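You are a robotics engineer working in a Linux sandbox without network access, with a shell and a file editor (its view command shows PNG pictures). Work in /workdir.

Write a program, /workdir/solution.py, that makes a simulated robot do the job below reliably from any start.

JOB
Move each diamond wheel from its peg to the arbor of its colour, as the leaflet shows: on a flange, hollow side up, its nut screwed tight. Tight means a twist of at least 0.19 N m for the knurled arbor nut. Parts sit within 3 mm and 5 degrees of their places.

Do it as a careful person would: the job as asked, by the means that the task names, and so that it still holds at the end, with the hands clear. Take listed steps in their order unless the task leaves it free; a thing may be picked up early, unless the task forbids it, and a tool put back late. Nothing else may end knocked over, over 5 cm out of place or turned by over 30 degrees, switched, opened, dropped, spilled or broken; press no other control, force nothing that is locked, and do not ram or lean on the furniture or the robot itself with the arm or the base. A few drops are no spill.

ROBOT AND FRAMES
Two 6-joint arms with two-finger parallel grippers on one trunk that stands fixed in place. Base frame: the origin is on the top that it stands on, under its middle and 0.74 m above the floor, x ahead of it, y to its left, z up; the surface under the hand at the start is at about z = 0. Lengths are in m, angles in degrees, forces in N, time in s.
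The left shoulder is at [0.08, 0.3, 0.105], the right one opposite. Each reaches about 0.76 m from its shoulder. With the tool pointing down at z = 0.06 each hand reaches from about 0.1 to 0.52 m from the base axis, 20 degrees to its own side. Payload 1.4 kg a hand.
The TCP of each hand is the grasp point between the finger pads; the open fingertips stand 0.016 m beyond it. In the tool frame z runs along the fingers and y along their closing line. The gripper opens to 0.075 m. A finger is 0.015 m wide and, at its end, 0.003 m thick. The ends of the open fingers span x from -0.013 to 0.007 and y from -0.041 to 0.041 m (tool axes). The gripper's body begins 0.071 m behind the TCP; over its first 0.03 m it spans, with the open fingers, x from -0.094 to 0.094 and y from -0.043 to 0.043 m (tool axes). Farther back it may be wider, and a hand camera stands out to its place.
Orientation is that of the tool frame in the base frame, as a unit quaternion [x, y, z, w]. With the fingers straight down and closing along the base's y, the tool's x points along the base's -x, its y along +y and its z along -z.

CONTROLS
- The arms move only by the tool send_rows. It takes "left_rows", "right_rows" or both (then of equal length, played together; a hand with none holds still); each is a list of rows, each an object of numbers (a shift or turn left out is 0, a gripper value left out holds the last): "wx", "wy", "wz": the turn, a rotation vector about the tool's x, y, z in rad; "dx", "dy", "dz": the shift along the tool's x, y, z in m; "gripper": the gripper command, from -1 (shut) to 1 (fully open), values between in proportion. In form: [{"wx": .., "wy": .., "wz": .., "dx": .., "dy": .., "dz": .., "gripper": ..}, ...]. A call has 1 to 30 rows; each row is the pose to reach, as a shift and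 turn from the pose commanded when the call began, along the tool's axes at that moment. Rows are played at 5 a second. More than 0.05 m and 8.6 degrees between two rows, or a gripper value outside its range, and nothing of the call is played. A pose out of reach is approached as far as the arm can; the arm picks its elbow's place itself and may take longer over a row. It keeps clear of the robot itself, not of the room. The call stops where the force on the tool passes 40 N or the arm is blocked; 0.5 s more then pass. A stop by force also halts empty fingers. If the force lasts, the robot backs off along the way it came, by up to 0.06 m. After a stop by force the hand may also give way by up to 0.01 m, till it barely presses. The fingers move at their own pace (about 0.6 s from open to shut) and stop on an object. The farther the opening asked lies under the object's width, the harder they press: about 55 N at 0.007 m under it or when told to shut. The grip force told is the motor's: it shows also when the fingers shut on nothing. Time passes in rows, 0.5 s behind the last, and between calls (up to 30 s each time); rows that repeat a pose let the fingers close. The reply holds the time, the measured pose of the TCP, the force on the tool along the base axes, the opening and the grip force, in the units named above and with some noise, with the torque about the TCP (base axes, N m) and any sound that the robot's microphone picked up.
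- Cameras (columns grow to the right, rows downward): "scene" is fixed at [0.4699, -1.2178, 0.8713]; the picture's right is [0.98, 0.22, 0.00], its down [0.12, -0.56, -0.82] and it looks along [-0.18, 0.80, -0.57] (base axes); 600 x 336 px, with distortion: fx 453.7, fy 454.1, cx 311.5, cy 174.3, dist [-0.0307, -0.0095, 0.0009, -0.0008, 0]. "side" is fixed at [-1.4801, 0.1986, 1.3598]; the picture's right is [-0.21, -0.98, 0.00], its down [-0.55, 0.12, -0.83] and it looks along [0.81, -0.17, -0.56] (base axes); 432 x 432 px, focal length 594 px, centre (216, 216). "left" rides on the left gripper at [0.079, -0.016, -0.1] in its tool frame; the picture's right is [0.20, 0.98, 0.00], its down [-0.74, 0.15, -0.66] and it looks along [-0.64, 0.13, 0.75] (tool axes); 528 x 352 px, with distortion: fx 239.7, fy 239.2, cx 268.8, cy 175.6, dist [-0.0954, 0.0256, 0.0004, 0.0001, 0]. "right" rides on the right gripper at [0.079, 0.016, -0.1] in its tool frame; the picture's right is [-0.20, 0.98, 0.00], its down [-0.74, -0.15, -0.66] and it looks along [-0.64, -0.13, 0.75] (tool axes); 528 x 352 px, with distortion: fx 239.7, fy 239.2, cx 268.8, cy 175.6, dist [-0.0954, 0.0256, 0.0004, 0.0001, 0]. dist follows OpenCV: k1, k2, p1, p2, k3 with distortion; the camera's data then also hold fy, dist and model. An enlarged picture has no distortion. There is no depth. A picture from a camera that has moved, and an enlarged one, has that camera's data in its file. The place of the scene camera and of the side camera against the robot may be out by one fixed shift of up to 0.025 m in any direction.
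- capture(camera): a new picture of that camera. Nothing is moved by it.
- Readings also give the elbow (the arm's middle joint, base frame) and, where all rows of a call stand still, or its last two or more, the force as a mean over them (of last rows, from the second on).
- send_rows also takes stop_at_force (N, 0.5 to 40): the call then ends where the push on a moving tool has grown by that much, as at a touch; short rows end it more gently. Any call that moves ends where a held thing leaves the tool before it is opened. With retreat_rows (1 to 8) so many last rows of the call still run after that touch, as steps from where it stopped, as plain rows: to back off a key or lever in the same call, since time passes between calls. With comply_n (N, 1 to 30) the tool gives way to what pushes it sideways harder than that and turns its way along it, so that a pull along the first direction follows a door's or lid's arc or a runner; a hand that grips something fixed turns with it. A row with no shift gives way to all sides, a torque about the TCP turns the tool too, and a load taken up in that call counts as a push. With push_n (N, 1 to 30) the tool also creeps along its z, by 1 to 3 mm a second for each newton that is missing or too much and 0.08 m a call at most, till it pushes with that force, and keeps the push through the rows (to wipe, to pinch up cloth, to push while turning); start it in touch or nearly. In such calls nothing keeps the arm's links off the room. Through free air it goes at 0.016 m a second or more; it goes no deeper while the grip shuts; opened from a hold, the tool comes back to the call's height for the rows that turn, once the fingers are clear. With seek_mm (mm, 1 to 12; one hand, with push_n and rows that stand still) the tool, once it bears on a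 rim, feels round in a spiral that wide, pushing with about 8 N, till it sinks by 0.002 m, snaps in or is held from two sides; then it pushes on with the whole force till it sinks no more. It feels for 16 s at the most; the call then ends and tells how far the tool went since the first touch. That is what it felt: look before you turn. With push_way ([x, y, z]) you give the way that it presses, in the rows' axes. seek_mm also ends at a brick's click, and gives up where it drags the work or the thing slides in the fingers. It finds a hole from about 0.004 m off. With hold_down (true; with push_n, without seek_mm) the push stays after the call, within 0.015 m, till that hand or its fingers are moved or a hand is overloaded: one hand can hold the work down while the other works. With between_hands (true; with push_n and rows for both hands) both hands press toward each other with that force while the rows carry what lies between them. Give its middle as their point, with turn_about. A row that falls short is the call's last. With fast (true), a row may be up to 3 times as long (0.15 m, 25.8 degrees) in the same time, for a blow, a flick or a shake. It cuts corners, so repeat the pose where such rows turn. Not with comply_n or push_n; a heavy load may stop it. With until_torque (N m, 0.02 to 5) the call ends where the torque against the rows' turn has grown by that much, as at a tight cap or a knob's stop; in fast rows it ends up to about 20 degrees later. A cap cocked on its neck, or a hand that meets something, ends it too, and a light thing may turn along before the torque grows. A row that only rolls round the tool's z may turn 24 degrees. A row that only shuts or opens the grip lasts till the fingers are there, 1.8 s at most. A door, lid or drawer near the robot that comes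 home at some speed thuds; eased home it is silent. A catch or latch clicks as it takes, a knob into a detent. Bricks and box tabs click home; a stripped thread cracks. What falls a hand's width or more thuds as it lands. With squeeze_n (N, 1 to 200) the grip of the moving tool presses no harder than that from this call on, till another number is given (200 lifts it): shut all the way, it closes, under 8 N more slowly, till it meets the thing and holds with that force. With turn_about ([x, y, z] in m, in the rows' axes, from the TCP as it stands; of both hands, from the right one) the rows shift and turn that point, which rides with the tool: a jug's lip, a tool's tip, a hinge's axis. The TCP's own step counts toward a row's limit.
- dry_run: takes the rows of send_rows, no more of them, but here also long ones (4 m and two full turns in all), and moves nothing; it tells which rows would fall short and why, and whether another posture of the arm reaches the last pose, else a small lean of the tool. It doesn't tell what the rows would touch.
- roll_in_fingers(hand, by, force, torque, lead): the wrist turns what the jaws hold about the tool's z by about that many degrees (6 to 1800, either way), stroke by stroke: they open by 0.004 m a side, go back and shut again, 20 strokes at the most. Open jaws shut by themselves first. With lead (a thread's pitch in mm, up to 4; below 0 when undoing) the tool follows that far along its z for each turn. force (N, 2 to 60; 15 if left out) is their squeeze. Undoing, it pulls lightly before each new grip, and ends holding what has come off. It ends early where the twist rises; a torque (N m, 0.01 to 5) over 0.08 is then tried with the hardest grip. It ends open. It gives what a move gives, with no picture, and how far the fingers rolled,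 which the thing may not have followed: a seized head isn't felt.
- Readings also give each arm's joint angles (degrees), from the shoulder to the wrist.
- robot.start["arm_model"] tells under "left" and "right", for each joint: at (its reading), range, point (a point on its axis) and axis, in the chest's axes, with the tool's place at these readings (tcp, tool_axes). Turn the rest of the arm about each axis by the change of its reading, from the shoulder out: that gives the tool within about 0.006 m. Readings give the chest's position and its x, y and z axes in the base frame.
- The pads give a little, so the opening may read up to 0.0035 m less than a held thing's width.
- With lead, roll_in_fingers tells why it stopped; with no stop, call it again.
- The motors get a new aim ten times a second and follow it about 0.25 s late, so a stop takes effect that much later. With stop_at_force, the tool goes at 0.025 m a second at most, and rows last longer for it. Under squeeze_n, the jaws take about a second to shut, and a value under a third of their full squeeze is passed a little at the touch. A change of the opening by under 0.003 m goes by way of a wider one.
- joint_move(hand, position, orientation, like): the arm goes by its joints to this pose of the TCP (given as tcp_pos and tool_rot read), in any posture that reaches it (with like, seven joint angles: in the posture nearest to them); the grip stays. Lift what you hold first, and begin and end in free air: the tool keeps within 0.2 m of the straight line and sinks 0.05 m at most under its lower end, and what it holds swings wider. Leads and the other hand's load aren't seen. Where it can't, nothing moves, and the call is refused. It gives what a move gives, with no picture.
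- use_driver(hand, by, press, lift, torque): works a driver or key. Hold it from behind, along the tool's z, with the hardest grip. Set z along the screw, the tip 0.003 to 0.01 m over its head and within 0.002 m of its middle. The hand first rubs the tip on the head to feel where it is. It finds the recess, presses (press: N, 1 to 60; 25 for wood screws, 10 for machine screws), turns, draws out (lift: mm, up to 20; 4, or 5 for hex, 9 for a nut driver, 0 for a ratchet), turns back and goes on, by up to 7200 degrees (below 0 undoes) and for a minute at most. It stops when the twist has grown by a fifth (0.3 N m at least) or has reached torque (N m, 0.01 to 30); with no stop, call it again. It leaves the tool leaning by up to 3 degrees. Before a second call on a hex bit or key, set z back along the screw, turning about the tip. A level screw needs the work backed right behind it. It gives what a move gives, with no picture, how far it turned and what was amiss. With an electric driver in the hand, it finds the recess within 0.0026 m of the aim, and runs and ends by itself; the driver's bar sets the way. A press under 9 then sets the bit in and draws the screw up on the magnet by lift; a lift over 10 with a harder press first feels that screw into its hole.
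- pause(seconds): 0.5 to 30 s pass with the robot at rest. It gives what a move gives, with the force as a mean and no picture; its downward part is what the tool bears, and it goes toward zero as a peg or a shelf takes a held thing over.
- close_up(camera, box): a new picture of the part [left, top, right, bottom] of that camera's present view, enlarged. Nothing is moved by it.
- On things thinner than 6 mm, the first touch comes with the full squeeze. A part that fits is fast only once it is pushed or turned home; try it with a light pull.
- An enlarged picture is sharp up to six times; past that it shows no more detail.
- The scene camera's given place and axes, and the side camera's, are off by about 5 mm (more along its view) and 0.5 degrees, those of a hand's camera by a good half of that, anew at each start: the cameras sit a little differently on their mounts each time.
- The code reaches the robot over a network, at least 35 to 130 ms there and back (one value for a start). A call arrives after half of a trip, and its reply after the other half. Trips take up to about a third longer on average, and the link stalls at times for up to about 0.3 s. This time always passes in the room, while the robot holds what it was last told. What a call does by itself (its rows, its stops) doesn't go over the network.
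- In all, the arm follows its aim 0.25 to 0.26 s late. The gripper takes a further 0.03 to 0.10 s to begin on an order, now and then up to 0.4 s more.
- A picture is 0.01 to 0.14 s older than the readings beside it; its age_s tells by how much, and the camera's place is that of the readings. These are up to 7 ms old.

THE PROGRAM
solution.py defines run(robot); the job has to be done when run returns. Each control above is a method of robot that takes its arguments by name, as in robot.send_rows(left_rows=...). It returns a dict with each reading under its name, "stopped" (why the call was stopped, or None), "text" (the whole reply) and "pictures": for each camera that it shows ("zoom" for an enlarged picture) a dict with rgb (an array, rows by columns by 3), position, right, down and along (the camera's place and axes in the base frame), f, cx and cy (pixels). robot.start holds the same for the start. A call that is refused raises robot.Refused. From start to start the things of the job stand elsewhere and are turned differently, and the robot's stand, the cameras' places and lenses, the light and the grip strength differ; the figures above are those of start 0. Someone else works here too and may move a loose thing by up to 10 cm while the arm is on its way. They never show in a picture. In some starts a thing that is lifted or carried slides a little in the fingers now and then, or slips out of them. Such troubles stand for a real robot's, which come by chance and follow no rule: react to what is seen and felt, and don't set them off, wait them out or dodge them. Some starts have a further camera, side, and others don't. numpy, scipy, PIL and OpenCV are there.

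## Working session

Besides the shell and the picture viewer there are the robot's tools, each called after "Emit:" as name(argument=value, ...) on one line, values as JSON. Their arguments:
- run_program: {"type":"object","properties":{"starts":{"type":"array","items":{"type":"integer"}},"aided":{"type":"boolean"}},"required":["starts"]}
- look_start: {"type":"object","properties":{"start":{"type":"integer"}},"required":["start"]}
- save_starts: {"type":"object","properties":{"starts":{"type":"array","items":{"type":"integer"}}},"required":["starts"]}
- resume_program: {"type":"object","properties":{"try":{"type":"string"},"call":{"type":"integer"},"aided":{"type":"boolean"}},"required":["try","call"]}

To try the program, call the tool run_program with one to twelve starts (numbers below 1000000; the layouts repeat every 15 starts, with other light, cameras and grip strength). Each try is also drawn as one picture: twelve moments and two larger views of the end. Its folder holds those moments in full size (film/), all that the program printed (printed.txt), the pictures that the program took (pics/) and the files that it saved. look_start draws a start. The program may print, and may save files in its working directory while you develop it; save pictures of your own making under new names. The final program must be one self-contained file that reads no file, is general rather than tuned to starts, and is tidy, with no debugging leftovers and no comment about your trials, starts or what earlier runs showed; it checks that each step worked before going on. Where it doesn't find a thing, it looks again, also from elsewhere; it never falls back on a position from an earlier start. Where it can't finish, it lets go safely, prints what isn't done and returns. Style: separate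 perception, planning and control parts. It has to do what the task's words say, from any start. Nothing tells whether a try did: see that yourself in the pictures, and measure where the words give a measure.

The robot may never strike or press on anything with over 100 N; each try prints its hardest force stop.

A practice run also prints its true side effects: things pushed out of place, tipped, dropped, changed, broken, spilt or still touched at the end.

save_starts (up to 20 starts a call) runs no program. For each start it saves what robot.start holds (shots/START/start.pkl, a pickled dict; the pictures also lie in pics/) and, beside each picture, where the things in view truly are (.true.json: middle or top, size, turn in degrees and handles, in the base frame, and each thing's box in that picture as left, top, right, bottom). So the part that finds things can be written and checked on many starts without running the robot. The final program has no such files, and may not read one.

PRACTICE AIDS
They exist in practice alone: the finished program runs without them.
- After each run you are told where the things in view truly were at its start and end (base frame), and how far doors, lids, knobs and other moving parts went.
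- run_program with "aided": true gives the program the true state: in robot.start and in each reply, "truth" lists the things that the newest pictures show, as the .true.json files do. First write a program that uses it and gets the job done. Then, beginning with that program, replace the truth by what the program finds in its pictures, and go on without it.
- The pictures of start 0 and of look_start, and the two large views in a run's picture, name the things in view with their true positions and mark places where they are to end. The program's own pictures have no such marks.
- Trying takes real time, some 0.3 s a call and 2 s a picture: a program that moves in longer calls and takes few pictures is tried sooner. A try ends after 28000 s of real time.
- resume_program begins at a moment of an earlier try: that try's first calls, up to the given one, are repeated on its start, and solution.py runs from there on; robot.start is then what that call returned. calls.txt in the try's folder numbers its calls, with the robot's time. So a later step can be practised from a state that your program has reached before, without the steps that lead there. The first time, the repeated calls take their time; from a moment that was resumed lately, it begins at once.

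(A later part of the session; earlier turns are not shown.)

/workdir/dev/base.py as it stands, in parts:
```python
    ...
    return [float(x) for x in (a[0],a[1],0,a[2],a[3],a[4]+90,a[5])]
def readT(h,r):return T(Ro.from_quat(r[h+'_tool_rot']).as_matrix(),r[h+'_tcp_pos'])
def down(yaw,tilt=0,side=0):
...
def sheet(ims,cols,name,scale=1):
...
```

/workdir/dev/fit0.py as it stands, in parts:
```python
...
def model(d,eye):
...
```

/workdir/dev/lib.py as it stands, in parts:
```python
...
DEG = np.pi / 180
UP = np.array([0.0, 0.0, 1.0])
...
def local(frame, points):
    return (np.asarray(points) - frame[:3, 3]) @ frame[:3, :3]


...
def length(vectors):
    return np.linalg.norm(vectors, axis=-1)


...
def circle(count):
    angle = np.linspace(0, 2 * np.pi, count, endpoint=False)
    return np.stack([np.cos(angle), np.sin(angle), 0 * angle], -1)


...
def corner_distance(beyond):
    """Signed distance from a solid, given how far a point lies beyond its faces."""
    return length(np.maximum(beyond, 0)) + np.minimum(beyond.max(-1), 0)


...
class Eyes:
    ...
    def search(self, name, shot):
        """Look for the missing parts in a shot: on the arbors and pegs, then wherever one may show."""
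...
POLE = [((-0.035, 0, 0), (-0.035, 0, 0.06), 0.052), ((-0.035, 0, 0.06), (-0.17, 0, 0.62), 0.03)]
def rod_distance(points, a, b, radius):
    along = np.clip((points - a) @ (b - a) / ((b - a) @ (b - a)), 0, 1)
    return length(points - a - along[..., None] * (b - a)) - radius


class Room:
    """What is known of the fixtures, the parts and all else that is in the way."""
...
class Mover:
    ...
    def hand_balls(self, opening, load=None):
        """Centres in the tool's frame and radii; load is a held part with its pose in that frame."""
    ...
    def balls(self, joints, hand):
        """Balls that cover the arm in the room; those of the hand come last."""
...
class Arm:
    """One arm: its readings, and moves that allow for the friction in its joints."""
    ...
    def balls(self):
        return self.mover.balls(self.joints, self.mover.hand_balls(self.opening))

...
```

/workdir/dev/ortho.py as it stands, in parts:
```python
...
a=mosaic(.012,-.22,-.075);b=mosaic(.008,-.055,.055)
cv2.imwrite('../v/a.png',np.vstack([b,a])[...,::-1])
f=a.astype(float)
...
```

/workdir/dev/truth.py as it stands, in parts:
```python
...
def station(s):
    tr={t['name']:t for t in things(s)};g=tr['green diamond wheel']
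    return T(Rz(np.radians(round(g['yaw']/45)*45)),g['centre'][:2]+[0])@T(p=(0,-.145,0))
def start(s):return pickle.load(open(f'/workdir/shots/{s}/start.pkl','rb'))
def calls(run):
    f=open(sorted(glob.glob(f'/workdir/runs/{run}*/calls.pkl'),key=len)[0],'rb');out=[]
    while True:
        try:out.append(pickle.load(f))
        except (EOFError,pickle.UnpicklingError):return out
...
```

```bash
cd /workdir/dev && cat > t2.py <<'EOF'
from lib import *
import pickle,re,truth as TR
from collections import Counter
out,other=pickle.load(open('../runs/015_start2/dry.pkl','rb'))
print(Counter(re.sub(r'[-\d.]+,? ?','',t)[:90] for _,t in out).most_common(8))
free=[];hit=[]
for qs,t in out:
    m=re.search(r"\(row (\d+): the arm would meet the robot's body",t)
    m2=re.search(r"row (\d+)",t)
    k=int(m2.group(1))-1 if m2 else 30
    free+=list(qs[:k])
    if m and k>2:hit.append(qs[k])
free=np.array(free);hit=np.array(hit);print(len(free),len(hit))
pickle.dump((free,hit),open('body.pkl','wb'))
class R:start=TR.start(2)
room=Room(np.eye(4));arm=Arm(R,'right',room);arm.model.values[:]=0
hand=arm.mover.hand_balls(.075)
F,r=arm.mover.balls(free,hand);H,_=arm.mover.balls(hit,hand)
im=np.full((700,1500,3),255,np.uint8)
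for k,(z0,z1) in enumerate(((0,.05),(.05,.1),(.1,.15),(.15,.2),(.2,.3),(.3,.5))):
    ox,oy=k%3*500+250,k//3*350+200
    for c,rr in zip(F.reshape(-1,3),np.tile(r,len(F))):
        if z0<c[2]<z1 and abs(c[1])<.24 and -.14<c[0]<.16:cv2.circle(im,(int(ox-c[1]*1000),int(oy-c[0]*1000)),int(rr*1000),(200,200,200),-1)
    for g in range(-200,201,50):
        for h in range(-100,151,50):cv2.circle(im,(ox+g,oy-h),2 if g or h else 5,(0,0,255),-1)
cv2.imwrite('../v/a.png',im)
EOF
python t2.py
```

```text
[("right hand would fall short: row (row : the arm would meet the robot's body; short by m an", 248), ('right hand would fall short: row (row : the arm would meet the other arm; short by m and d', 152), ('every row is in reach', 26)]
7063 236
```

View /workdir/v/a.png

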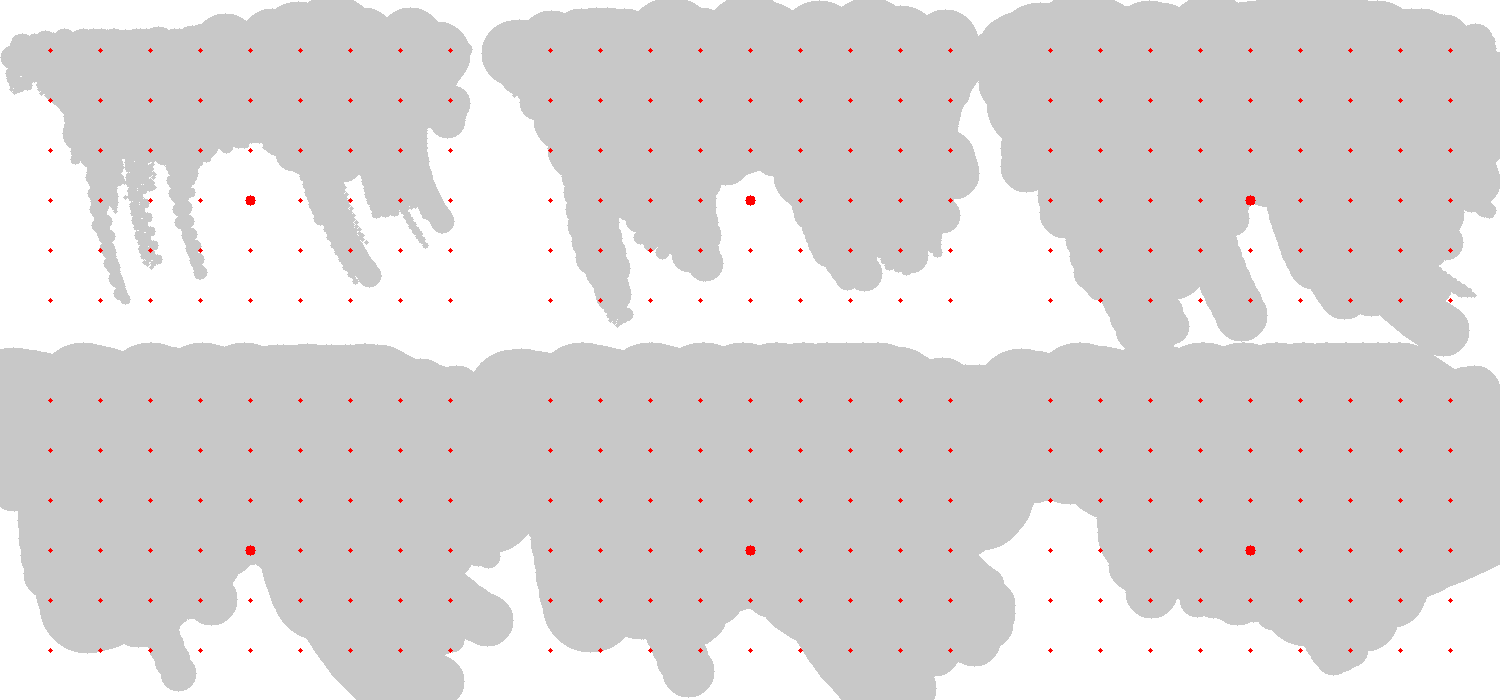

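```bash
cd /workdir/dev && cat > t2.py <<'EOF'
from lib import *
import pickle,re,truth as TR
np.set_printoptions(suppress=True,linewidth=200,precision=3)
out,other=pickle.load(open('../runs/015_start2/dry.pkl','rb'))
free=[];hit=[];oth=[]
for qs,t in out:
    m2=re.search(r"row (\d+)",t);k=int(m2.group(1))-1 if m2 else 30
    if k>3:free+=list(qs[max(2,k-2):k])
    if k>3 and "body" in t:hit.append((qs[k]+qs[k-1])/2)
    if k>3 and "other arm" in t:oth.append((qs[k]+qs[k-1])/2)
free=np.array(free);hit=np.array(hit);oth=np.array(oth)
class R:start=TR.start(2)
room=Room(np.eye(4));arm=Arm(R,'right',room);arm.model.values[:]=0;b=Arm(R,'left',room);b.reading=other
hand=arm.mover.hand_balls(.075)
H,r=arm.mover.balls(hit,hand);O,_=arm.mover.balls(oth,hand);c,s=b.balls()
def parts(P):
    foot=np.stack([P[...,0]-.06,P[...,1]-.3,P[...,2]],-1)
    return np.array([rod_distance(P,np.array(a),np.array(b),rr) for a,b,rr in POLE]+[corner_distance(abs(foot)-(.04,.102,.012)),rod_distance(foot,0*UP,.1*UP,.055)]+[(length(P[...,None,:]-c)-s).min(-1)])-r
for nm,P in(('body',H),('other',O)):
    D=parts(P);w=D.min(2).argmin(0);print(nm)
    for k in range(5):
        if (w==k).any():
            print(k,(w==k).sum(),np.percentile(D[k,w==k].min(1),[0,10,50,90,100]))
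            for i in np.flatnonzero(w==k)[np.argsort(-D[k,w==k].min(1))[:4]]:j=D[k,i].argmin();print('    ',j,P[i,j],r[j],D[:,i].min(1),((hit if nm=='body' else oth)[i]/DEG).round())
print(other/DEG,len(r))
EOF
python t2.py
```

```text
body
0 78 [-0.017  0.     0.017  0.028  0.106]
     27 [ 0.089 -0.113  0.115] 0.018000000000000002 [0.106 0.117 0.303 0.332 0.264] [ 63. -23. 138.  65.   0.  51.]
     9 [ 0.137 -0.075  0.03 ] 0.048 [0.088 0.113 0.225 0.257 0.224] [ 71.  28. 137.  69.  21.  36.]
     46 [ 0.051 -0.096  0.122] 0.033 [0.058 0.074 0.272 0.287 0.223] [ 87. -20. 143.  57.   0. -79.]
     25 [ 0.054 -0.03   0.096] 0.018000000000000002 [0.03  0.051 0.191 0.192 0.135] [ 81.   5. 119.  56.   0. -32.]
1 119 [-0.019 -0.008  0.009  0.022  0.04 ]
     48 [0.041 0.018 0.179] 0.033 [0.044 0.04  0.15  0.146 0.056] [ 87.  15.  97.  68.   0. -68.]
     48 [ 0.034 -0.012  0.199] 0.033 [0.051 0.038 0.219 0.213 0.097] [ 87.   2. 107.  71.   0. -30.]
     48 [ 0.015 -0.011  0.261] 0.033 [0.085 0.033 0.262 0.237 0.072] [ 91.   2.  93.  85.   0. -26.]
     46 [ 0.011 -0.026  0.252] 0.033 [0.081 0.03  0.23  0.236 0.095] [  93.   -4.  101.   83.    0. -108.]
2 14 [-0.004  0.001  0.011  0.024  0.029]
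     11 [0.102 0.211 0.043] 0.0022 [0.086 0.098 0.029 0.041 0.071] [ 71.  35.  88.  34. -24.  54.]
     21 [0.071 0.167 0.023] 0.0075 [0.042 0.064 0.025 0.055 0.029] [ 85.  35.  86.  59.   0. 108.]
     25 [0.058 0.169 0.04 ] 0.018000000000000002 [0.023 0.034 0.022 0.037 0.036] [ 83.  42.  82.  61. -25.  58.]
     11 [0.097 0.199 0.036] 0.0022 [0.106 0.11  0.022 0.024 0.03 ] [79. 59. 33. 88.  0. 51.]
3 4 [0.008 0.008 0.01  0.014 0.015]
     25 [0.115 0.231 0.088] 0.018000000000000002 [0.16  0.141 0.019 0.015 0.031] [ 75.  48.  66.  39. -21. -30.]
     48 [0.126 0.226 0.104] 0.033 [0.113 0.106 0.019 0.011 0.025] [79. 64. 32. 83.  0. -9.]
     22 [0.115 0.252 0.118] 0.012 [0.088 0.101 0.044 0.008 0.011] [81. 45. 56. 57.  4. 29.]
     46 [0.147 0.261 0.103] 0.033 [0.142 0.118 0.031 0.008 0.025] [ 79.  54.  57.  48.   1. -85.]
4 21 [-0.013 -0.003  0.006  0.018  0.025]
     9 [0.1   0.162 0.189] 0.048 [0.028 0.05  0.074 0.066 0.025] [ 85.  36.  79.  75. -14. -53.]
     9 [0.04  0.089 0.325] 0.048 [0.071 0.022 0.201 0.173 0.022] [ 93.  14.  81.  85.   0. -53.]
     9 [0.141 0.214 0.176] 0.048 [0.093 0.113 0.043 0.035 0.018] [ 81.  48.  63.  69.   0. -13.]
     30 [0.008 0.143 0.307] 0.0022 [0.146 0.014 0.246 0.189 0.014] [ 97. -13. 105.  32. -13. -94.]
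other
3 5 [-0.006 -0.002  0.007  0.01   0.013]
     48 [0.148 0.279 0.143] 0.033 [0.124 0.116 0.087 0.013 0.022] [ 77.  62.  34.  39. -10. -79.]
     48 [0.15  0.302 0.132] 0.033 [0.121 0.115 0.081 0.007 0.029] [ 77.  63.  39.  22. -14. -80.]
     25 [0.13  0.263 0.113] 0.018000000000000002 [0.128 0.118 0.045 0.007 0.018] [ 77.  61.  32.  65.  -4. -17.]
     24 [0.118 0.262 0.109] 0.012 [0.13  0.13  0.055 0.003 0.019] [77. 51. 49. 48. -6. 17.]
4 147 [-0.029 -0.017 -0.002  0.024  0.048]
     46 [0.078 0.085 0.375] 0.033 [0.195 0.113 0.245 0.184 0.048] [ 81.   0.  86.  46. -12. -94.]
     46 [0.077 0.093 0.365] 0.033 [0.146 0.08  0.235 0.164 0.044] [ 83.   3.  82.  57. -22. -56.]
     43 [0.094 0.158 0.341] 0.018000000000000002 [0.19  0.127 0.213 0.143 0.034] [ 79.   8.  82.  44. -20. -94.]
     25 [0.04  0.107 0.352] 0.018000000000000002 [0.152 0.037 0.273 0.223 0.03 ] [ 85.  14.  58.  84. -13.  35.]
[ 60.236 -30.321  74.33   80.432  -0.621   0.302] 57
```

```bash
cd /workdir; for n in 4 12; do echo == $n; grep -E "ident nut.* 0\.[5-9]|PLAN nut|SEARCH" runs/014_start$n/log.txt | awk '!s[$4 $5 $6 $7 $8]++' | cut -c7-170 | head -14; done; echo == 7; ./lg 014_start7 244 262 'ident|look|route'
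```

```text
== 4
#3 t0  ident nut [ -6. -194. 22.] 0.53 (([ -23.9, -182.8, 18.5]), (83.13)) true-seen [312.3 273.9 0.8] tilt 0 yaw 53.0 0.2s
#5 t0  ident nut [-476. 108. 22.] 0.54 (([-457.2, 97.8, 19.8]), (88.75)) true-seen [721.7 18.9 1.7] tilt 0 yaw -133.0 0.2s
#9 t0 SEARCH missing ['nut'] 1.6s
#14 t0  ident nut [-224. 262. 22.] 0.25 (([-214. , 266.7, -0. ]), (0.0)) true-seen [ 462.9 -134.4 0. ] tilt 0 yaw -133.0 0.6s
#14 t0 SEARCH missing ['nut'] 2.0s
#16 t0  ident nut [254. 212. 22.] 0.63 (([280.7, 224.6, 0. ]), (0.0)) true-seen [-2.1 -1.8 -0. ] tilt 0 yaw -82.0 0.3s
#16 t0 SEARCH missing [] 0.5s
#22 t20 SEARCH missing [] 0.0s
#171 t271 PLAN nut [ -23.9 -182.8 18.5] -> blue arbor None 0.4s
#171 t271 PLAN nut [-457.2 97.8 19.8] -> blue arbor None 0.2s
#171 t271 PLAN nut [280.7 224.6 0. ] -> blue arbor ('right', (1.05), (40.0), (62.0), ([ 6., 53., 47., 38., -2., -1.]), ([ 180., -140., 0.])) 0.5s
#192 t312 PLAN nut [ 190. -136.1 1.1] -> blue arbor ('right', (0.35), (0.0), (62.0), ([-24., 18., 95., 65., -1., -0.]), ([130., 0., 55.])) 0.4s
== 12
#4 t0  ident nut [-14. 62. 22.] 0.64 (([-27.3, 73.3, 0. ]), (0.0)) true-seen [ 0.3 -0.3 -0. ] tilt 0 yaw 89.0 0.2s
#10 t0 SEARCH missing ['nut', 'nut', 'flange', 'flange'] 3.2s
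#13 t0  ident nut [-292. 316. 22.] 0.54 (([-288.7, 332.8, 19.2]), (76.08)) true-seen [ 279.5 -248. -2.4] tilt 0 yaw 89.0 0.4s
#15 t0  ident nut [ 36. 186. 22.] 0.43 (([ 51.9, 211.1, 18.9]), (84.28)) true-seen [ -58.5 -130.2 0.9] tilt 0 yaw 89.0 0.3s
#19 t0 SEARCH missing ['nut', 'flange', 'flange'] 3.2s
#21 t0  ident nut [300. 230. 22.] 0.58 (([291.3, 248.7, 0. ]), (0.0)) true-seen [-0.3 -1.7 -0. ] tilt 0 yaw -36.0 0.3s
#25 t0 SEARCH missing ['flange', 'flange'] 1.8s
#30 t0 SEARCH missing ['flange', 'flange'] 1.4s
#35 t0 SEARCH missing ['flange'] 1.1s
#37 t0 SEARCH missing [] 0.2s
#43 t36 SEARCH missing [] 0.0s
#215 t336 PLAN nut [-27.3 73.3 0. ] -> blue arbor ('left', (0.31), (0.0), (62.0), ([ 6., 5., 112., 62., 1., 0.]), ([130., 0., 55.])) 0.6s
#285 t512 PLAN nut [291.3 248.7 0. ] -> green arbor ('left', (1.08), (-10.0), (62.0), ([-43., 53., 42., 80., -8., 109.]), ([-130., 0., 55.])) 0.3s
#356 t696 PLAN nut [-288.7 332.8 19.2] -> red arbor ('left', (3.5), (-40.0), (62.0), ([ 40., 63., 27., 74., 40., 108.]), ([-280., -0., 0.])) 0.5s
== 7
#245 t465 MEASURE nut True 0.72 [130. -0.2 49.7] moved [ 0. -0.2 -0.3] lean 0.12 seat blue arbor true-seen [-0.7 0.2 0.3] tilt 0 yaw 33.0
#245 t465 STEP nut
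#245 t465 PLAN nut [-167.1 103.1 23.9] -> red arbor None 0.3s
#245 t465 PLAN nut [-167.1 103.1 23.9] -> green arbor None 0.3s
#245 t465 PLAN nut [349. 195.4 0. ] -> red arbor ('right', (1.51), (50.0), (62.0), ([ 3., 61., 37., 28., -3., -2.]), ([ 160., -140., 0.])) 0.6s
#245 t465 == take
#246 t472  mv r [ -6.5 28. -25. -54.1 -3.9 -1.2] err [-0. -1. 1.7 -1.1 -0.1 -0.1] [-0.6 -0.4 2.3] F [-9.3, -0.2, -2.2] tw 0.0 w 62.1
#248 t472 MEASURE nut True 0.69 [347.9 194.1 1. ] moved [-1.1 -1.3 1. ] lean 0.11 seat None true-seen [ 0. 0.4 -1. ] tilt 0 yaw -34.0
#248 t472  trim True [1.5 0.3 1. ]
#249 t475  mv r [ 0.1 -0.7 8. -7.1 0.2 0.3] err [-0.1 -1.2 -0.3 1.5 -0. -0.2] [-1.5 -2.7 10.7] F [3.1, -0.3, 4.1] tw 0.01 w 62.1
#250 t477  mv r [ 0. 1.5 0. -1.3 0. 0. ] err [-0.1 -1.5 -0. 1.4 -0. -0. ] [-1.7 -2.6 12.7] F [-11.7, -1.2, 1.7] tw 0.01 w 62.1
#251 t480  mv r [ 0. 1.5 0. -1.4 -0.4 0. ] err [-0. -1. -0.9 0.5 0.3 0. ] [ 2.3 1. 15.8] F [2.0, 0.3, 6.3] tw 0.02 w 62.1
#252 t482  mv r [0. 1.3 0. 0.3 0. 0. ] err [ 0. -0.7 -1.2 0.8 0.1 0.1] [ 1.4 1.6 14.3] F [-7.1, -0.1, 5.4] tw 0.02 w 62.1
#253 t485  mv r [0. 1.2 0. 0. 0. 0. ] err [ 0. 0. -2.3 1.6 0. 0. ] [ 1.3 1.8 12.1] F [5.5, 0.6, 9.0] tw 0.04 w 62.1
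#254 t487  mv r [0. 1. 0. 0.6 0. 0. ] err [ 0. -1. 0. -0.4 -0.1 -0. ] [ 1. 2. 11.8] F [-18.6, -1.5, 0.8] tw 0.0 w 62.1
#255 t490  mv r [0. 1. 0. 0.4 0. 0. ] err [ 0.1 -0.3 -1.3 0.4 0.1 0.1] [ 1.3 3.1 11.9] F [-0.3, -0.3, 7.7] tw -0.06 w 62.1
#256 t492  mv r [0. 0.9 0. 0.7 0. 0. ] err [ 0. 0.4 -2.4 1. 0.1 0.1] [ 2.6 3. 10.7] F [10.0, -1.2, 9.8] tw -0.0 w 62.1
#257 t495  mv r [0. 0.7 0. 1. 0. 0. ] err [ 0. -0.4 -0.8 -0.4 0. 0. ] [ 2.6 2.9 10.7] F [13.0, -0.9, 9.8] tw -0.01 w 62.1
#257 t495  trim False [ 2.1 3.4 11. ]
#257 t495 PRINT Setback: the fingers did not get round the nut.
#257 t495 STEP
#258 t498  mv r [ -0. 4.5 -16.3 11.8 -0. -0. ] err [-0. 0.6 3.2 -2.5 -0. -0. ] [ 0.9 0.4 -22. ] F [-31.5, -3.2, 2.2] tw -0.07 w 62.1
#258 t498 STEP nut
#258 t498 PLAN nut [-167.1 103.1 23.9] -> red arbor None 0.2s
#258 t498 PLAN nut [-167.1 103.1 23.9] -> green arbor None 0.2s
#258 t498 PLAN nut [347.9 194.1 1. ] -> red arbor ('right', (1.51), (50.0), (62.0), ([ 3., 59., 39., 27., -3., -2.]), ([ 160., -140., 0.])) 0.5s
#258 t498 == take
#259 t501  mv r [-0. -8.2 14.8 -8.8 0.1 -0. ] err [-0.1 -0.4 -0. -3.9 -0.1 -0. ] [ 8.8 8.6 14.8] F [3.5, -0.5, 1.8] tw -0.04 w 62.1
#261 t501 MEASURE nut False 0.33 [347.9 194.1 1. ] moved [0. 0. 0.] lean 0.11 seat None true-seen [ 0. 0.4 -1. ] tilt 0 yaw -34.0
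#261 t501 STEP nut
#262 t506  mv r [ -2.1 -49.8 35.2 44.2 -0.4 -71.9] err [ 0.2 -1.2 2.8 -1.7 0.1 0.2] [-2.9 -1. -5.4] F [-5.5, 0.1, -3.4] tw 0.04 w 62.1
```

```bash
cd /workdir; cat > dev/idents.py <<'EOF'
from base import *
import re,glob,sys
ims=[];tr=[]
for d in sorted(glob.glob(f'/workdir/runs/{sys.argv[1]}*')):
  for l in open(d+'/log.txt'):
    m=re.search(r'#(\d+) t\d+ +ident ([\w ]+) \[.*?\] ([\d.]+) \(\(\[.*?\]\), \(([\d.]+)\)\)(?: true-seen \[(.*?)\])?',l)
    if not m:continue
    s=float(m.group(3));err=np.linalg.norm(np.array(m.group(5).split(),float)) if m.group(5) else 99
    if err<8:tr.append(s)
    if (s>.47 and (err>8 or float(m.group(4))>5)) or (err<25 and s<.55):
        im=cv2.imread(f'{d}/o/{int(m.group(1)):04}_ident.jpg')[...,::-1];h,w=im.shape[:2];c=min(w,int(h*1.3));im=cv2.resize(im[:,(w-c)//2:(w+c)//2],(260,200));cv2.putText(im,f'{d.split("start")[1]}#{m.group(1)} {s} e{err:.0f}',(5,15),0,.5,(255,0,0),2);ims.append(im)
print(len(ims),np.percentile(tr,[0,5,25,50,100]));sheet(ims[:36],6,'/workdir/v/a.png')
EOF
cd dev; python idents.py 014
```

```text
69 [0.38 0.5  0.61 0.66 0.86]
```

View /workdir/v/a.png

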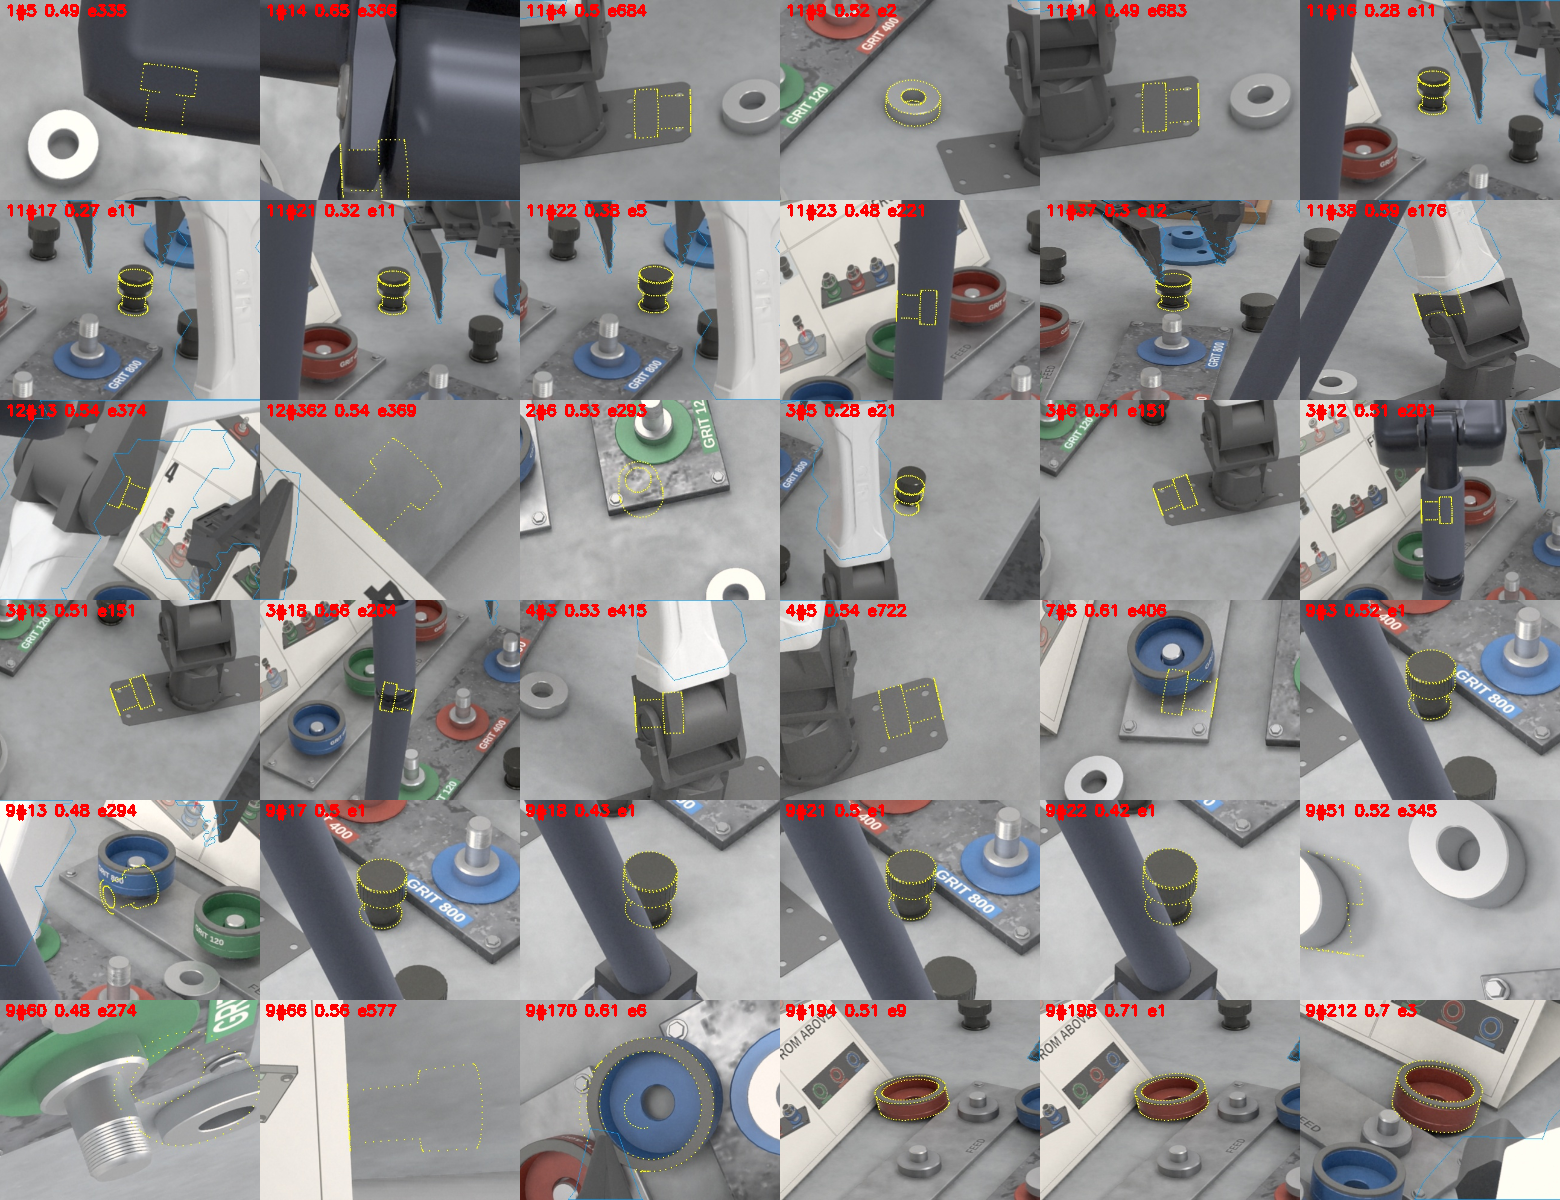

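```bash
cd /workdir; W=150 ./lg 014_start9 155 200 'ident|look|route|trim|STEP|==' | grep -v "mv l \[[-0-9. ]*\] err.* w 2[34]"; echo ...;  W=150 ./lg 014_start9 430 480 'ident|look|route|trim|STEP|==|mv|jaws'
```

```text
#155 t201  jaws 18.0 18.1
#156 t204  mv l [-0.1 -1.2 -7.6 8.8 0. -0.1] err [-0.1 -0.4 0.2 0.5 -0.1 -0. ] [ 2. -2. 1.] F [1.4, -0.1, 0.3] tw 0.02 w 18.1
#158 t204 MEASURE green wheel True 0.77 [-129.8 -0.7 42.3] moved [ 0.2 -0.7 0.3] lean 0.07 seat green arbor true-seen [-0.2 -0.3 -0.3] tilt 0 ya
#158 t204 PLAN blue wheel [-130. 145. 24.] -> blue arbor ('left', (0.47), (0.0), (24.0), ([16., 26., 82., 72., 1., 1.]), ([130., 0., 42.])) 0.7s
#161 t208 MEASURE blue wheel True 0.88 [-129.9 144.8 24.1] moved [ 0.1 -0.2 0.1] lean 0.17 seat peg true-seen [-0.1 0.3 -0.1] tilt 0 yaw -90.0
#164 t214  jaws 0.0 8.3
#165 t217  mv l [-0. -0.9 -6. 6.9 0. -0. ] err [ 0. 0.3 0.7 -0.4 0. -0.1] [ 0.5 -1.7 -4.7] F [0.6, -1.1, -3.2] tw 0.0 w 8.3
#166 t220 PRINT Setback: the left arm was stopped: stopped in row 12 (left hand): the held thing left the tool; the commanded pose is now the me
#168 t225  mv l [ 22.9 -5.3 5.8 -1.8 30.3 -57. ] err [ 0. -0.6 -0.1 0. 0. 0.1] [-0.3 -0.8 2.8] F [-1.0, 0.2, -0.8] tw 0.04 w 0.0
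#170 t225 SEARCH missing [] 0.6s
#170 t225 PLAN red wheel [130. 145. 24.] -> red arbor ('left', (0.47), (0.0), (24.0), ([-16., 26., 81., 73., 2., -1.]), ([ 0., 0., 42.])) 0.9s
#173 t231 MEASURE red wheel True 0.87 [130.3 145.8 24.2] moved [0.3 0.8 0.2] lean 0.04 seat peg true-seen [-0.3 0.2 -0.2] tilt 0 yaw -54.0
#177 t240  jaws 0.0 8.5
#178 t242  mv l [ 0. -0.9 -6. 6.9 -0. 0. ] err [-0.1 0.8 0.1 -0.2 0.1 -0. ] [ 0.7 -0.3 -5.3] F [1.9, 0.4, -1.4] tw -0.01 w 8.5
#179 t245 PRINT Setback: the left arm was stopped: stopped in row 10 (left hand): the held thing left the tool; the commanded pose is now the me
#181 t249  mv l [-40.5 7.6 -14.4 3.6 -38.1 -83.7] err [ 0.5 0.1 0.4 -0.1 0.2 0.6] [-2.6 0.1 -3. ] F [0.4, -0.2, 0.2] tw 0.01 w 0.0
#182 t249 SEARCH missing ['red wheel'] 0.1s
#184 t257  mv l [-16.9 7. 15.5 0.1 1.2 155.9] err [-0.1 0.2 0. 0.3 0.1 -0. ] [-0.2 -0.8 -0.8] F [-1.1, -0.3, -0.2] tw 0.05 w 0.0
#185 t257 SEARCH missing ['red wheel'] 0.1s
#187 t257 SEARCH missing ['red wheel'] 0.1s
#188 t257 SEARCH missing ['red wheel'] 0.1s
#189 t257 SEARCH missing ['red wheel'] 0.1s
#190 t257 SEARCH missing ['red wheel'] 0.1s
#192 t257 SEARCH missing ['red wheel'] 0.1s
#195 t257 SEARCH missing ['red wheel'] 0.9s
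#196 t257 SEARCH missing ['red wheel'] 0.1s
#198 t257 SEARCH missing ['red wheel'] 0.6s
#199 t267  mv l [ -13.5 -14. -7.9 2. 19.3 -131.5] err [-0.2 0.3 -0.4 0.2 -0.2 -0.4] [1.4 0.1 0.7] F [0.8, -2.5, 1.2] tw -0.03 w 0.0
#200 t267 SEARCH missing ['red wheel'] 0.1s
...
#432 t579 MEASURE red wheel True 0.83 [ 0.5 -0.4 42.1] moved [ 0.5 -0.4 0.1] lean 0.13 seat red arbor true-seen [-0.5 0.4 -0.1] tilt 0 yaw 138.0
#432 t579 PLAN nut [ 203.2 -139.5 0. ] -> blue arbor ('left', (0.32), (0.0), (62.0), ([-78., -3., 119., 64., 3., -2.]), ([130., 0., 55.])) 0.4s
#435 t584 MEASURE nut True 0.8 [ 203.9 -139.6 0.8] moved [ 0.7 -0.1 0.8] lean 0.25 seat None true-seen [ 0. 1.5 -0.8] tilt 0 yaw 101.0
#441 t597 PRINT Setback: the left arm was stopped: stopped in row 10 (left hand): the held thing left the tool; the commanded pose is now the me
#446 t605 SEARCH missing [] 0.4s
#446 t605 PLAN nut [338.7 257.5 0. ] -> blue arbor ('left', (1.78), (25.0), (62.0), ([-38., 60., 28., 68., 2., 0.]), ([130., 0., 55.])) 0.1s
#449 t611 MEASURE nut True 0.65 [337.6 254.4 1. ] moved [-1.1 -3.1 1. ] lean 0.18 seat None true-seen [ 0.4 -0.3 -1. ] tilt 0 yaw 13.0
#461 t638 PRINT Setback: the left arm was stopped: stopped in row 12 (left hand): the held thing left the tool; the commanded pose is now the me
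#468 t642 SEARCH missing ['nut'] 1.4s
#471 t650 SEARCH missing [] 0.2s
#471 t650 PLAN nut [-277.9 333.1 19.6] -> blue arbor None 0.1s
#471 t650 PLAN nut [-277.9 333.1 19.6] -> green arbor None 0.1s
#471 t650 PLAN nut [-277.9 333.1 19.6] -> red arbor None 0.1s
#471 t650 PLAN nut [ 88.1 -137.3 25.1] -> blue arbor None 0.4s
#471 t650 PLAN nut [ 88.1 -137.3 25.1] -> green arbor None 0.4s
#471 t650 PLAN nut [ 88.1 -137.3 25.1] -> red arbor None 0.4s
#471 t650 PLAN nut [ 204.7 -144.7 0. ] -> blue arbor ('left', (0.32), (0.0), (62.0), ([-80., -3., 119., 64., 3., 3.]), ([130., 0., 55.])) 0.4s
#474 t655 MEASURE nut True 0.83 [ 203.6 -145.7 0.8] moved [-1.1 -1. 0.8] lean 0.26 seat None true-seen [ 0.3 1.7 -0.8] tilt 0 yaw 92.0
```

```bash
cd /workdir; cat > dev/slips.py <<'EOF'
from base import *
import re,glob,sys,truth as TR,lib
for d in sorted(glob.glob(f'/workdir/runs/{sys.argv[1]}*')):
  N=int(d.split('start')[1]);S=TR.station(N);out=[];C=None;takes=0
  for l in open(d+'/log.txt'):
    takes+='== put' in l
    m=re.search(r'#(\d+) t\d+ LOAD ([\w ]+) (True|False) ([\d.]+) .*slip \[(.*?)\] \[(.*?)\]',l)
    if m:
        a,b=[np.array(m.group(i).split(),float) for i in(5,6)]
        if np.linalg.norm(a)>5 or np.linalg.norm(b)>3.5 or m.group(3)=='False':out.append(f'#{m.group(1)} {m.group(2)} {m.group(4)} {a.round()} {b.round()}')
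    m=re.search(r'PLAN ([\w ]+) \[',l)
    if m:kind=m.group(1)
    m=re.search(r'STOP (\d+) .*left the tool',l)
    if m:
        C=C or TR.calls(d.split('/')[-1]);n=int(m.group(1));o=f'#{n} DROP {kind}'
        h='left' if 'left_rows' in C[n][1] else 'right';p=lib.local(S,C[n][2][h+'_tcp_pos']);o+=f' tcp{(p*1e3).round()}'
        for k in (2,6,12):
            ts=[t for t in C[min(n+k,len(C)-1)][2].get('truth',[]) if all(w in t['name'] for w in kind.split()) and 'leaflet' not in t['name']]
            if ts:t=min(ts,key=lambda t:np.linalg.norm(lib.local(S,t['centre'])-p));o+=f" {(lib.local(S,t['centre'])*1e3).round()} {t['tilt']}"
        out.append(o)
  print(N,takes,*[re.sub(' +',' ',o).replace('. ',' ').replace('.]',']') for o in out],sep='\n   ' if out else ' ')
EOF
cd dev; python slips.py 014; cd ..; W=170 ./lg 014_start3 332 356 'ident|look|route|STEP'; W=170 ./lg 014_start3 424 437 'ident|look|route|STEP'
```

```text
1
   3
   #95 flange 0.76 [ 0 -2 -0] [ 5 -0 4]
11 6
12
   9
   #156 green wheel 0.79 [-2 7 0] [ 2 0 -2]
2 2
3
   12
   #357 nut 0.88 [-1 2 0] [ 3 1 -2]
   #403 nut 0.61 [-1 2 0] [ 5 1 -6]
4
   8
   #159 red wheel 0.79 [-1 6 0] [ 0 -1 -0]
   #185 nut 0.75 [-0 1 0] [ 4 1 -6]
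7
   9
   #162 red wheel 0.84 [ 1 5 -0] [-0 0 -2]
   #445 nut 0.77 [ 0 -0 -0] [ 4 1 -5]
9
   10
   #166 DROP blue wheel tcp[117 44 147] [158 73 26] 7 [158 73 26] 7 [158 73 26] 7
   #179 DROP red wheel tcp[ -1 58 142] [124 221 18] 6 [124 221 18] 6 [124 221 18] 6
   #441 DROP nut tcp[ 200 -139 75] [ 204 -144 22] 0 [ 204 -144 22] 0 [ 204 -144 22] 0
   #461 DROP nut tcp[191 83 173] [166 221 19] 90 [166 221 19] 90 [166 221 19] 90
#333 t568 LOAD nut True 0.82 [ 1.2 1.3 70.9] slip [ 0.11 -0.01 0. ] [-0. -0.1 0. ] lean 0.15 true-seen [-1.1 -2. 2.1] tilt 1 yaw -49.0
#334 t571  mv r [0. 0. 0. 0.2 0. 0. ] err [-0. 0.1 -0. -0.2 -0. -0. ] [ 0.5 0.7 -0.2] F [1.1, 0.0, -1.5] tw 0.02 w 37.1
#335 t573  mv r [ 0. 0. 0. 0.2 -0.2 0. ] err [-0.1 -0.1 0. 0. 0.1 0. ] [ 0.3 -0.5 0.2] F [-0.7, -0.1, -2.9] tw 0.01 w 37.1
#335 t573  trim True [ 0.4 -0.5 0.3]
#336 t575  mv r [0. 2.4 0. 0. 0. 0. ] err [-0. -0.8 -0.1 0.1 0.1 0. ] [0.3 0.1 4.4] F [-1.5, -0.7, -0.6] tw 0.01 w 37.1
#337 t581  mv r [ 0. 0.8 0.1 -0.1 -0.1 -0. ] err [-0.1 -0.9 -0.1 0. -0. -0. ] [0.3 0. 4.4] F [-0.9, 0.3, 0.7] tw -0.04 w 37.1
#338 t586  mv r [ 0.1 0.9 0.1 -0. 0. 0. ] err [ 0.1 -0.8 -0.2 0.1 0.1 -0. ] [0. 0.4 4.4] F [0.2, -0.2, -0.6] tw -0.01 w 37.1
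#339 t588  mv r [ 0. -0.1 -2.8 2.9 -0. 0. ] err [-0. 0. 0.4 -0.3 -0. 0.1] [-0.4 -0.7 -1.8] F [0.2, 1.1, -2.0] tw -0.01 w 37.1
#340 t590  mv r [ 0.1 -1.8 2.4 -2.6 0. 0.1] err [-0. 0.4 -0.1 0.1 0. -0. ] [ 0.3 -0. -1.4] F [-0.1, -0.9, -2.7] tw 0.02 w 37.1
#342 t590 LOAD nut True 0.84 [ 0.2 -0.1 71.7] slip [ 0.06 -0.1 0. ] [-0. -0. -0.1] lean 0.21 true-seen [-0.9 -1.3 1.3] tilt 1 yaw -49.0
#343 t593  mv r [ 0. 0. 0. -0.1 0. 0. ] err [ 0. 0. -0. 0.1 -0. 0. ] [-0.2 -0.3 0.1] F [-0.9, 0.2, -2.9] tw 0.0 w 37.1
#343 t593  trim True [-0. -0.4 0.7]
#344 t596  mv r [0. 2.5 0. 0. 0. 0. ] err [-0.1 -0.9 -0.2 0.2 -0.1 -0.1] [0.2 0.1 4.8] F [-1.6, -0.6, 0.1] tw -0.01 w 37.1
#345 t601  mv r [ 0.1 0.9 0.2 -0.2 0.1 0.1] err [-0. -0.9 -0.1 0. -0. -0. ] [0.2 0.2 4.7] F [0.3, 0.2, 1.6] tw -0.02 w 37.1
#346 t606  mv r [ 0. 0.9 0.1 -0. 0. 0. ] err [ 0.1 -0.9 -0.1 0. 0. -0. ] [-0.1 0.3 4.7] F [-0.6, -1.1, 1.5] tw -0.04 w 37.1
#347 t608  mv r [ 0. -0.1 -2.8 2.9 -0. 0. ] err [-0.1 -0. 0.4 -0.4 -0.1 -0.1] [-0.1 -0.3 -1.8] F [-0.1, 0.0, -2.7] tw 0.0 w 37.1
#348 t610  mv r [-0. -1.7 2.4 -2.5 0. -0. ] err [-0. 0.1 0.1 -0.1 -0. 0.1] [ 0. 0. -0.6] F [-0.6, -1.2, -3.6] tw 0.01 w 37.1
#350 t610 LOAD nut True 0.83 [ 0.2 -0. 72.4] slip [ 0.02 -0.09 0. ] [-0. -0. -0.] lean 0.09 true-seen [-0.9 -1.3 1.6] tilt 1 yaw -49.0
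#350 t610  trim True [-0. -0.5 1.4]
#351 t614  mv r [0. 2.7 0. 0. 0. 0. ] err [-0. -0.9 -0.2 0.2 0. -0. ] [0.3 0.1 4.8] F [-1.8, -0.8, 0.2] tw -0.04 w 37.1
#352 t620  mv r [ 0. 0.9 0.2 -0.2 -0. 0. ] err [-0. -0.8 -0.2 0.1 0. -0. ] [0.5 0.2 4.7] F [1.3, 0.9, 0.9] tw 0.01 w 37.1
#353 t625  mv r [ 0. 0.8 0.2 -0.1 -0. 0. ] err [-0. -0.8 -0.2 0.1 0. -0. ] [0.4 0.1 4.7] F [-0.3, -0.7, 1.7] tw 0.03 w 37.1
#354 t627  mv r [ 0. -0.1 -2.8 2.9 -0. 0. ] err [-0. 0. 0.2 -0.2 0. -0. ] [ 0.1 -0. -1. ] F [0.3, 0.6, -2.1] tw -0.02 w 37.1
#354 t627 PRINT Setback: the nut did not go over the stud.
#354 t627 == put
#355 t631  mv r [-43.7 0.9 8.4 -11.3 -0.3 1.6] err [ 0.1 0.1 0.2 -0.3 -0. 0.4] [-0.3 1. -1.4] F [0.4, -0.5, -2.8] tw 0.01 w 37.1
#424 t756  jaws 56.0 55.6
#425 t761  mv r [ 10.7 -8.2 10.1 4.2 -0.4 -101.7] err [ 1.2 -0.8 -0.2 -7.8 -5.3 2.4] [-14.2 36.3 3.3] F [-3.5, 5.8, -1.7] tw 0.31 w 55.6
#426 t763  mv r [0. 0. 0. 3. 3. 0.] err [ 0.2 0.1 -0.1 -3.1 -3.1 -0.2] [-6.8 15.3 -0.1] F [-1.4, 0.5, -1.7] tw 0.03 w 55.6
#427 t766  mv r [0. 0. 0. 3. 3. 0.] err [ 0.1 -0.1 0.1 -3. -2.9 0.1] [-6.2 13.9 -0.1] F [-1.0, 1.1, -0.8] tw 0.04 w 55.6
#428 t769  mv r [0. 0. 0. 3. 3. 0.] err [ 0. 0.1 -0.1 -2.7 -2.9 -0.1] [-6.1 13.7 -0.3] F [-0.2, 1.7, -1.0] tw 0.02 w 55.6
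#429 t771  mv r [0. 0. 0. 3. 3. 0.] err [ 0.2 -0.1 0.1 -3. -2.6 0.1] [-6.3 13.5 -0.1] F [-3.0, 1.2, -1.9] tw 0.08 w 55.6
#430 t774  mv r [0. 0.5 0. 3. 3. 0. ] err [ 0.5 -0.2 -0.2 -2.7 -2.1 0. ] [-6.2 14.1 1.7] F [-1.8, 3.7, -0.8] tw 0.08 w 55.6
#431 t777  mv r [0. 0.5 0. 3. 3. 0. ] err [ 0.6 0. -0.4 -2.4 -2. -0. ] [-6.5 13.8 1.5] F [-0.3, 5.2, 0.8] tw 0.04 w 55.6
#432 t780  mv r [0. 0.6 0. 3. 3. 0. ] err [ 0.9 0.1 -0.4 -2.3 -1.5 -0. ] [-6.7 13.5 1.2] F [-1.0, 5.6, 1.1] tw 0.13 w 55.6
#433 t783  mv r [0. 0.7 0. 3. 3. 0. ] err [ 0.7 -0. -0.5 -2.1 -1.7 -0.1] [-6.9 12.8 1.4] F [-3.0, 3.4, -1.8] tw 0.08 w 55.6
#433 t783  trim False [-16. 38.2 2.2]
#434 t786  jaws 0.0 0.0
#435 t788  jaws 56.0 55.6
#435 t788 PRINT Setback: the fingers did not close on the nut.
#436 t790  mv r [ 0.1 -0.5 -6.8 7.3 0. 0.1] err [-0. -0.2 -0. 2.6 2. -0.2] [ 3.8 -11.4 1.6] F [-2.3, -0.2, -0.5] tw -0.1 w 56.0
#436 t790 == screw
#437 t796  mv r [-14.8 7.2 -7.5 6.4 -5.6 100.3] err [-0. 0.3 -0.1 2.3 1.4 -0. ] [ 0.4 -10.2 0.6] F [-1.5, 0.2, -0.3] tw -0.01 w 56.0
```

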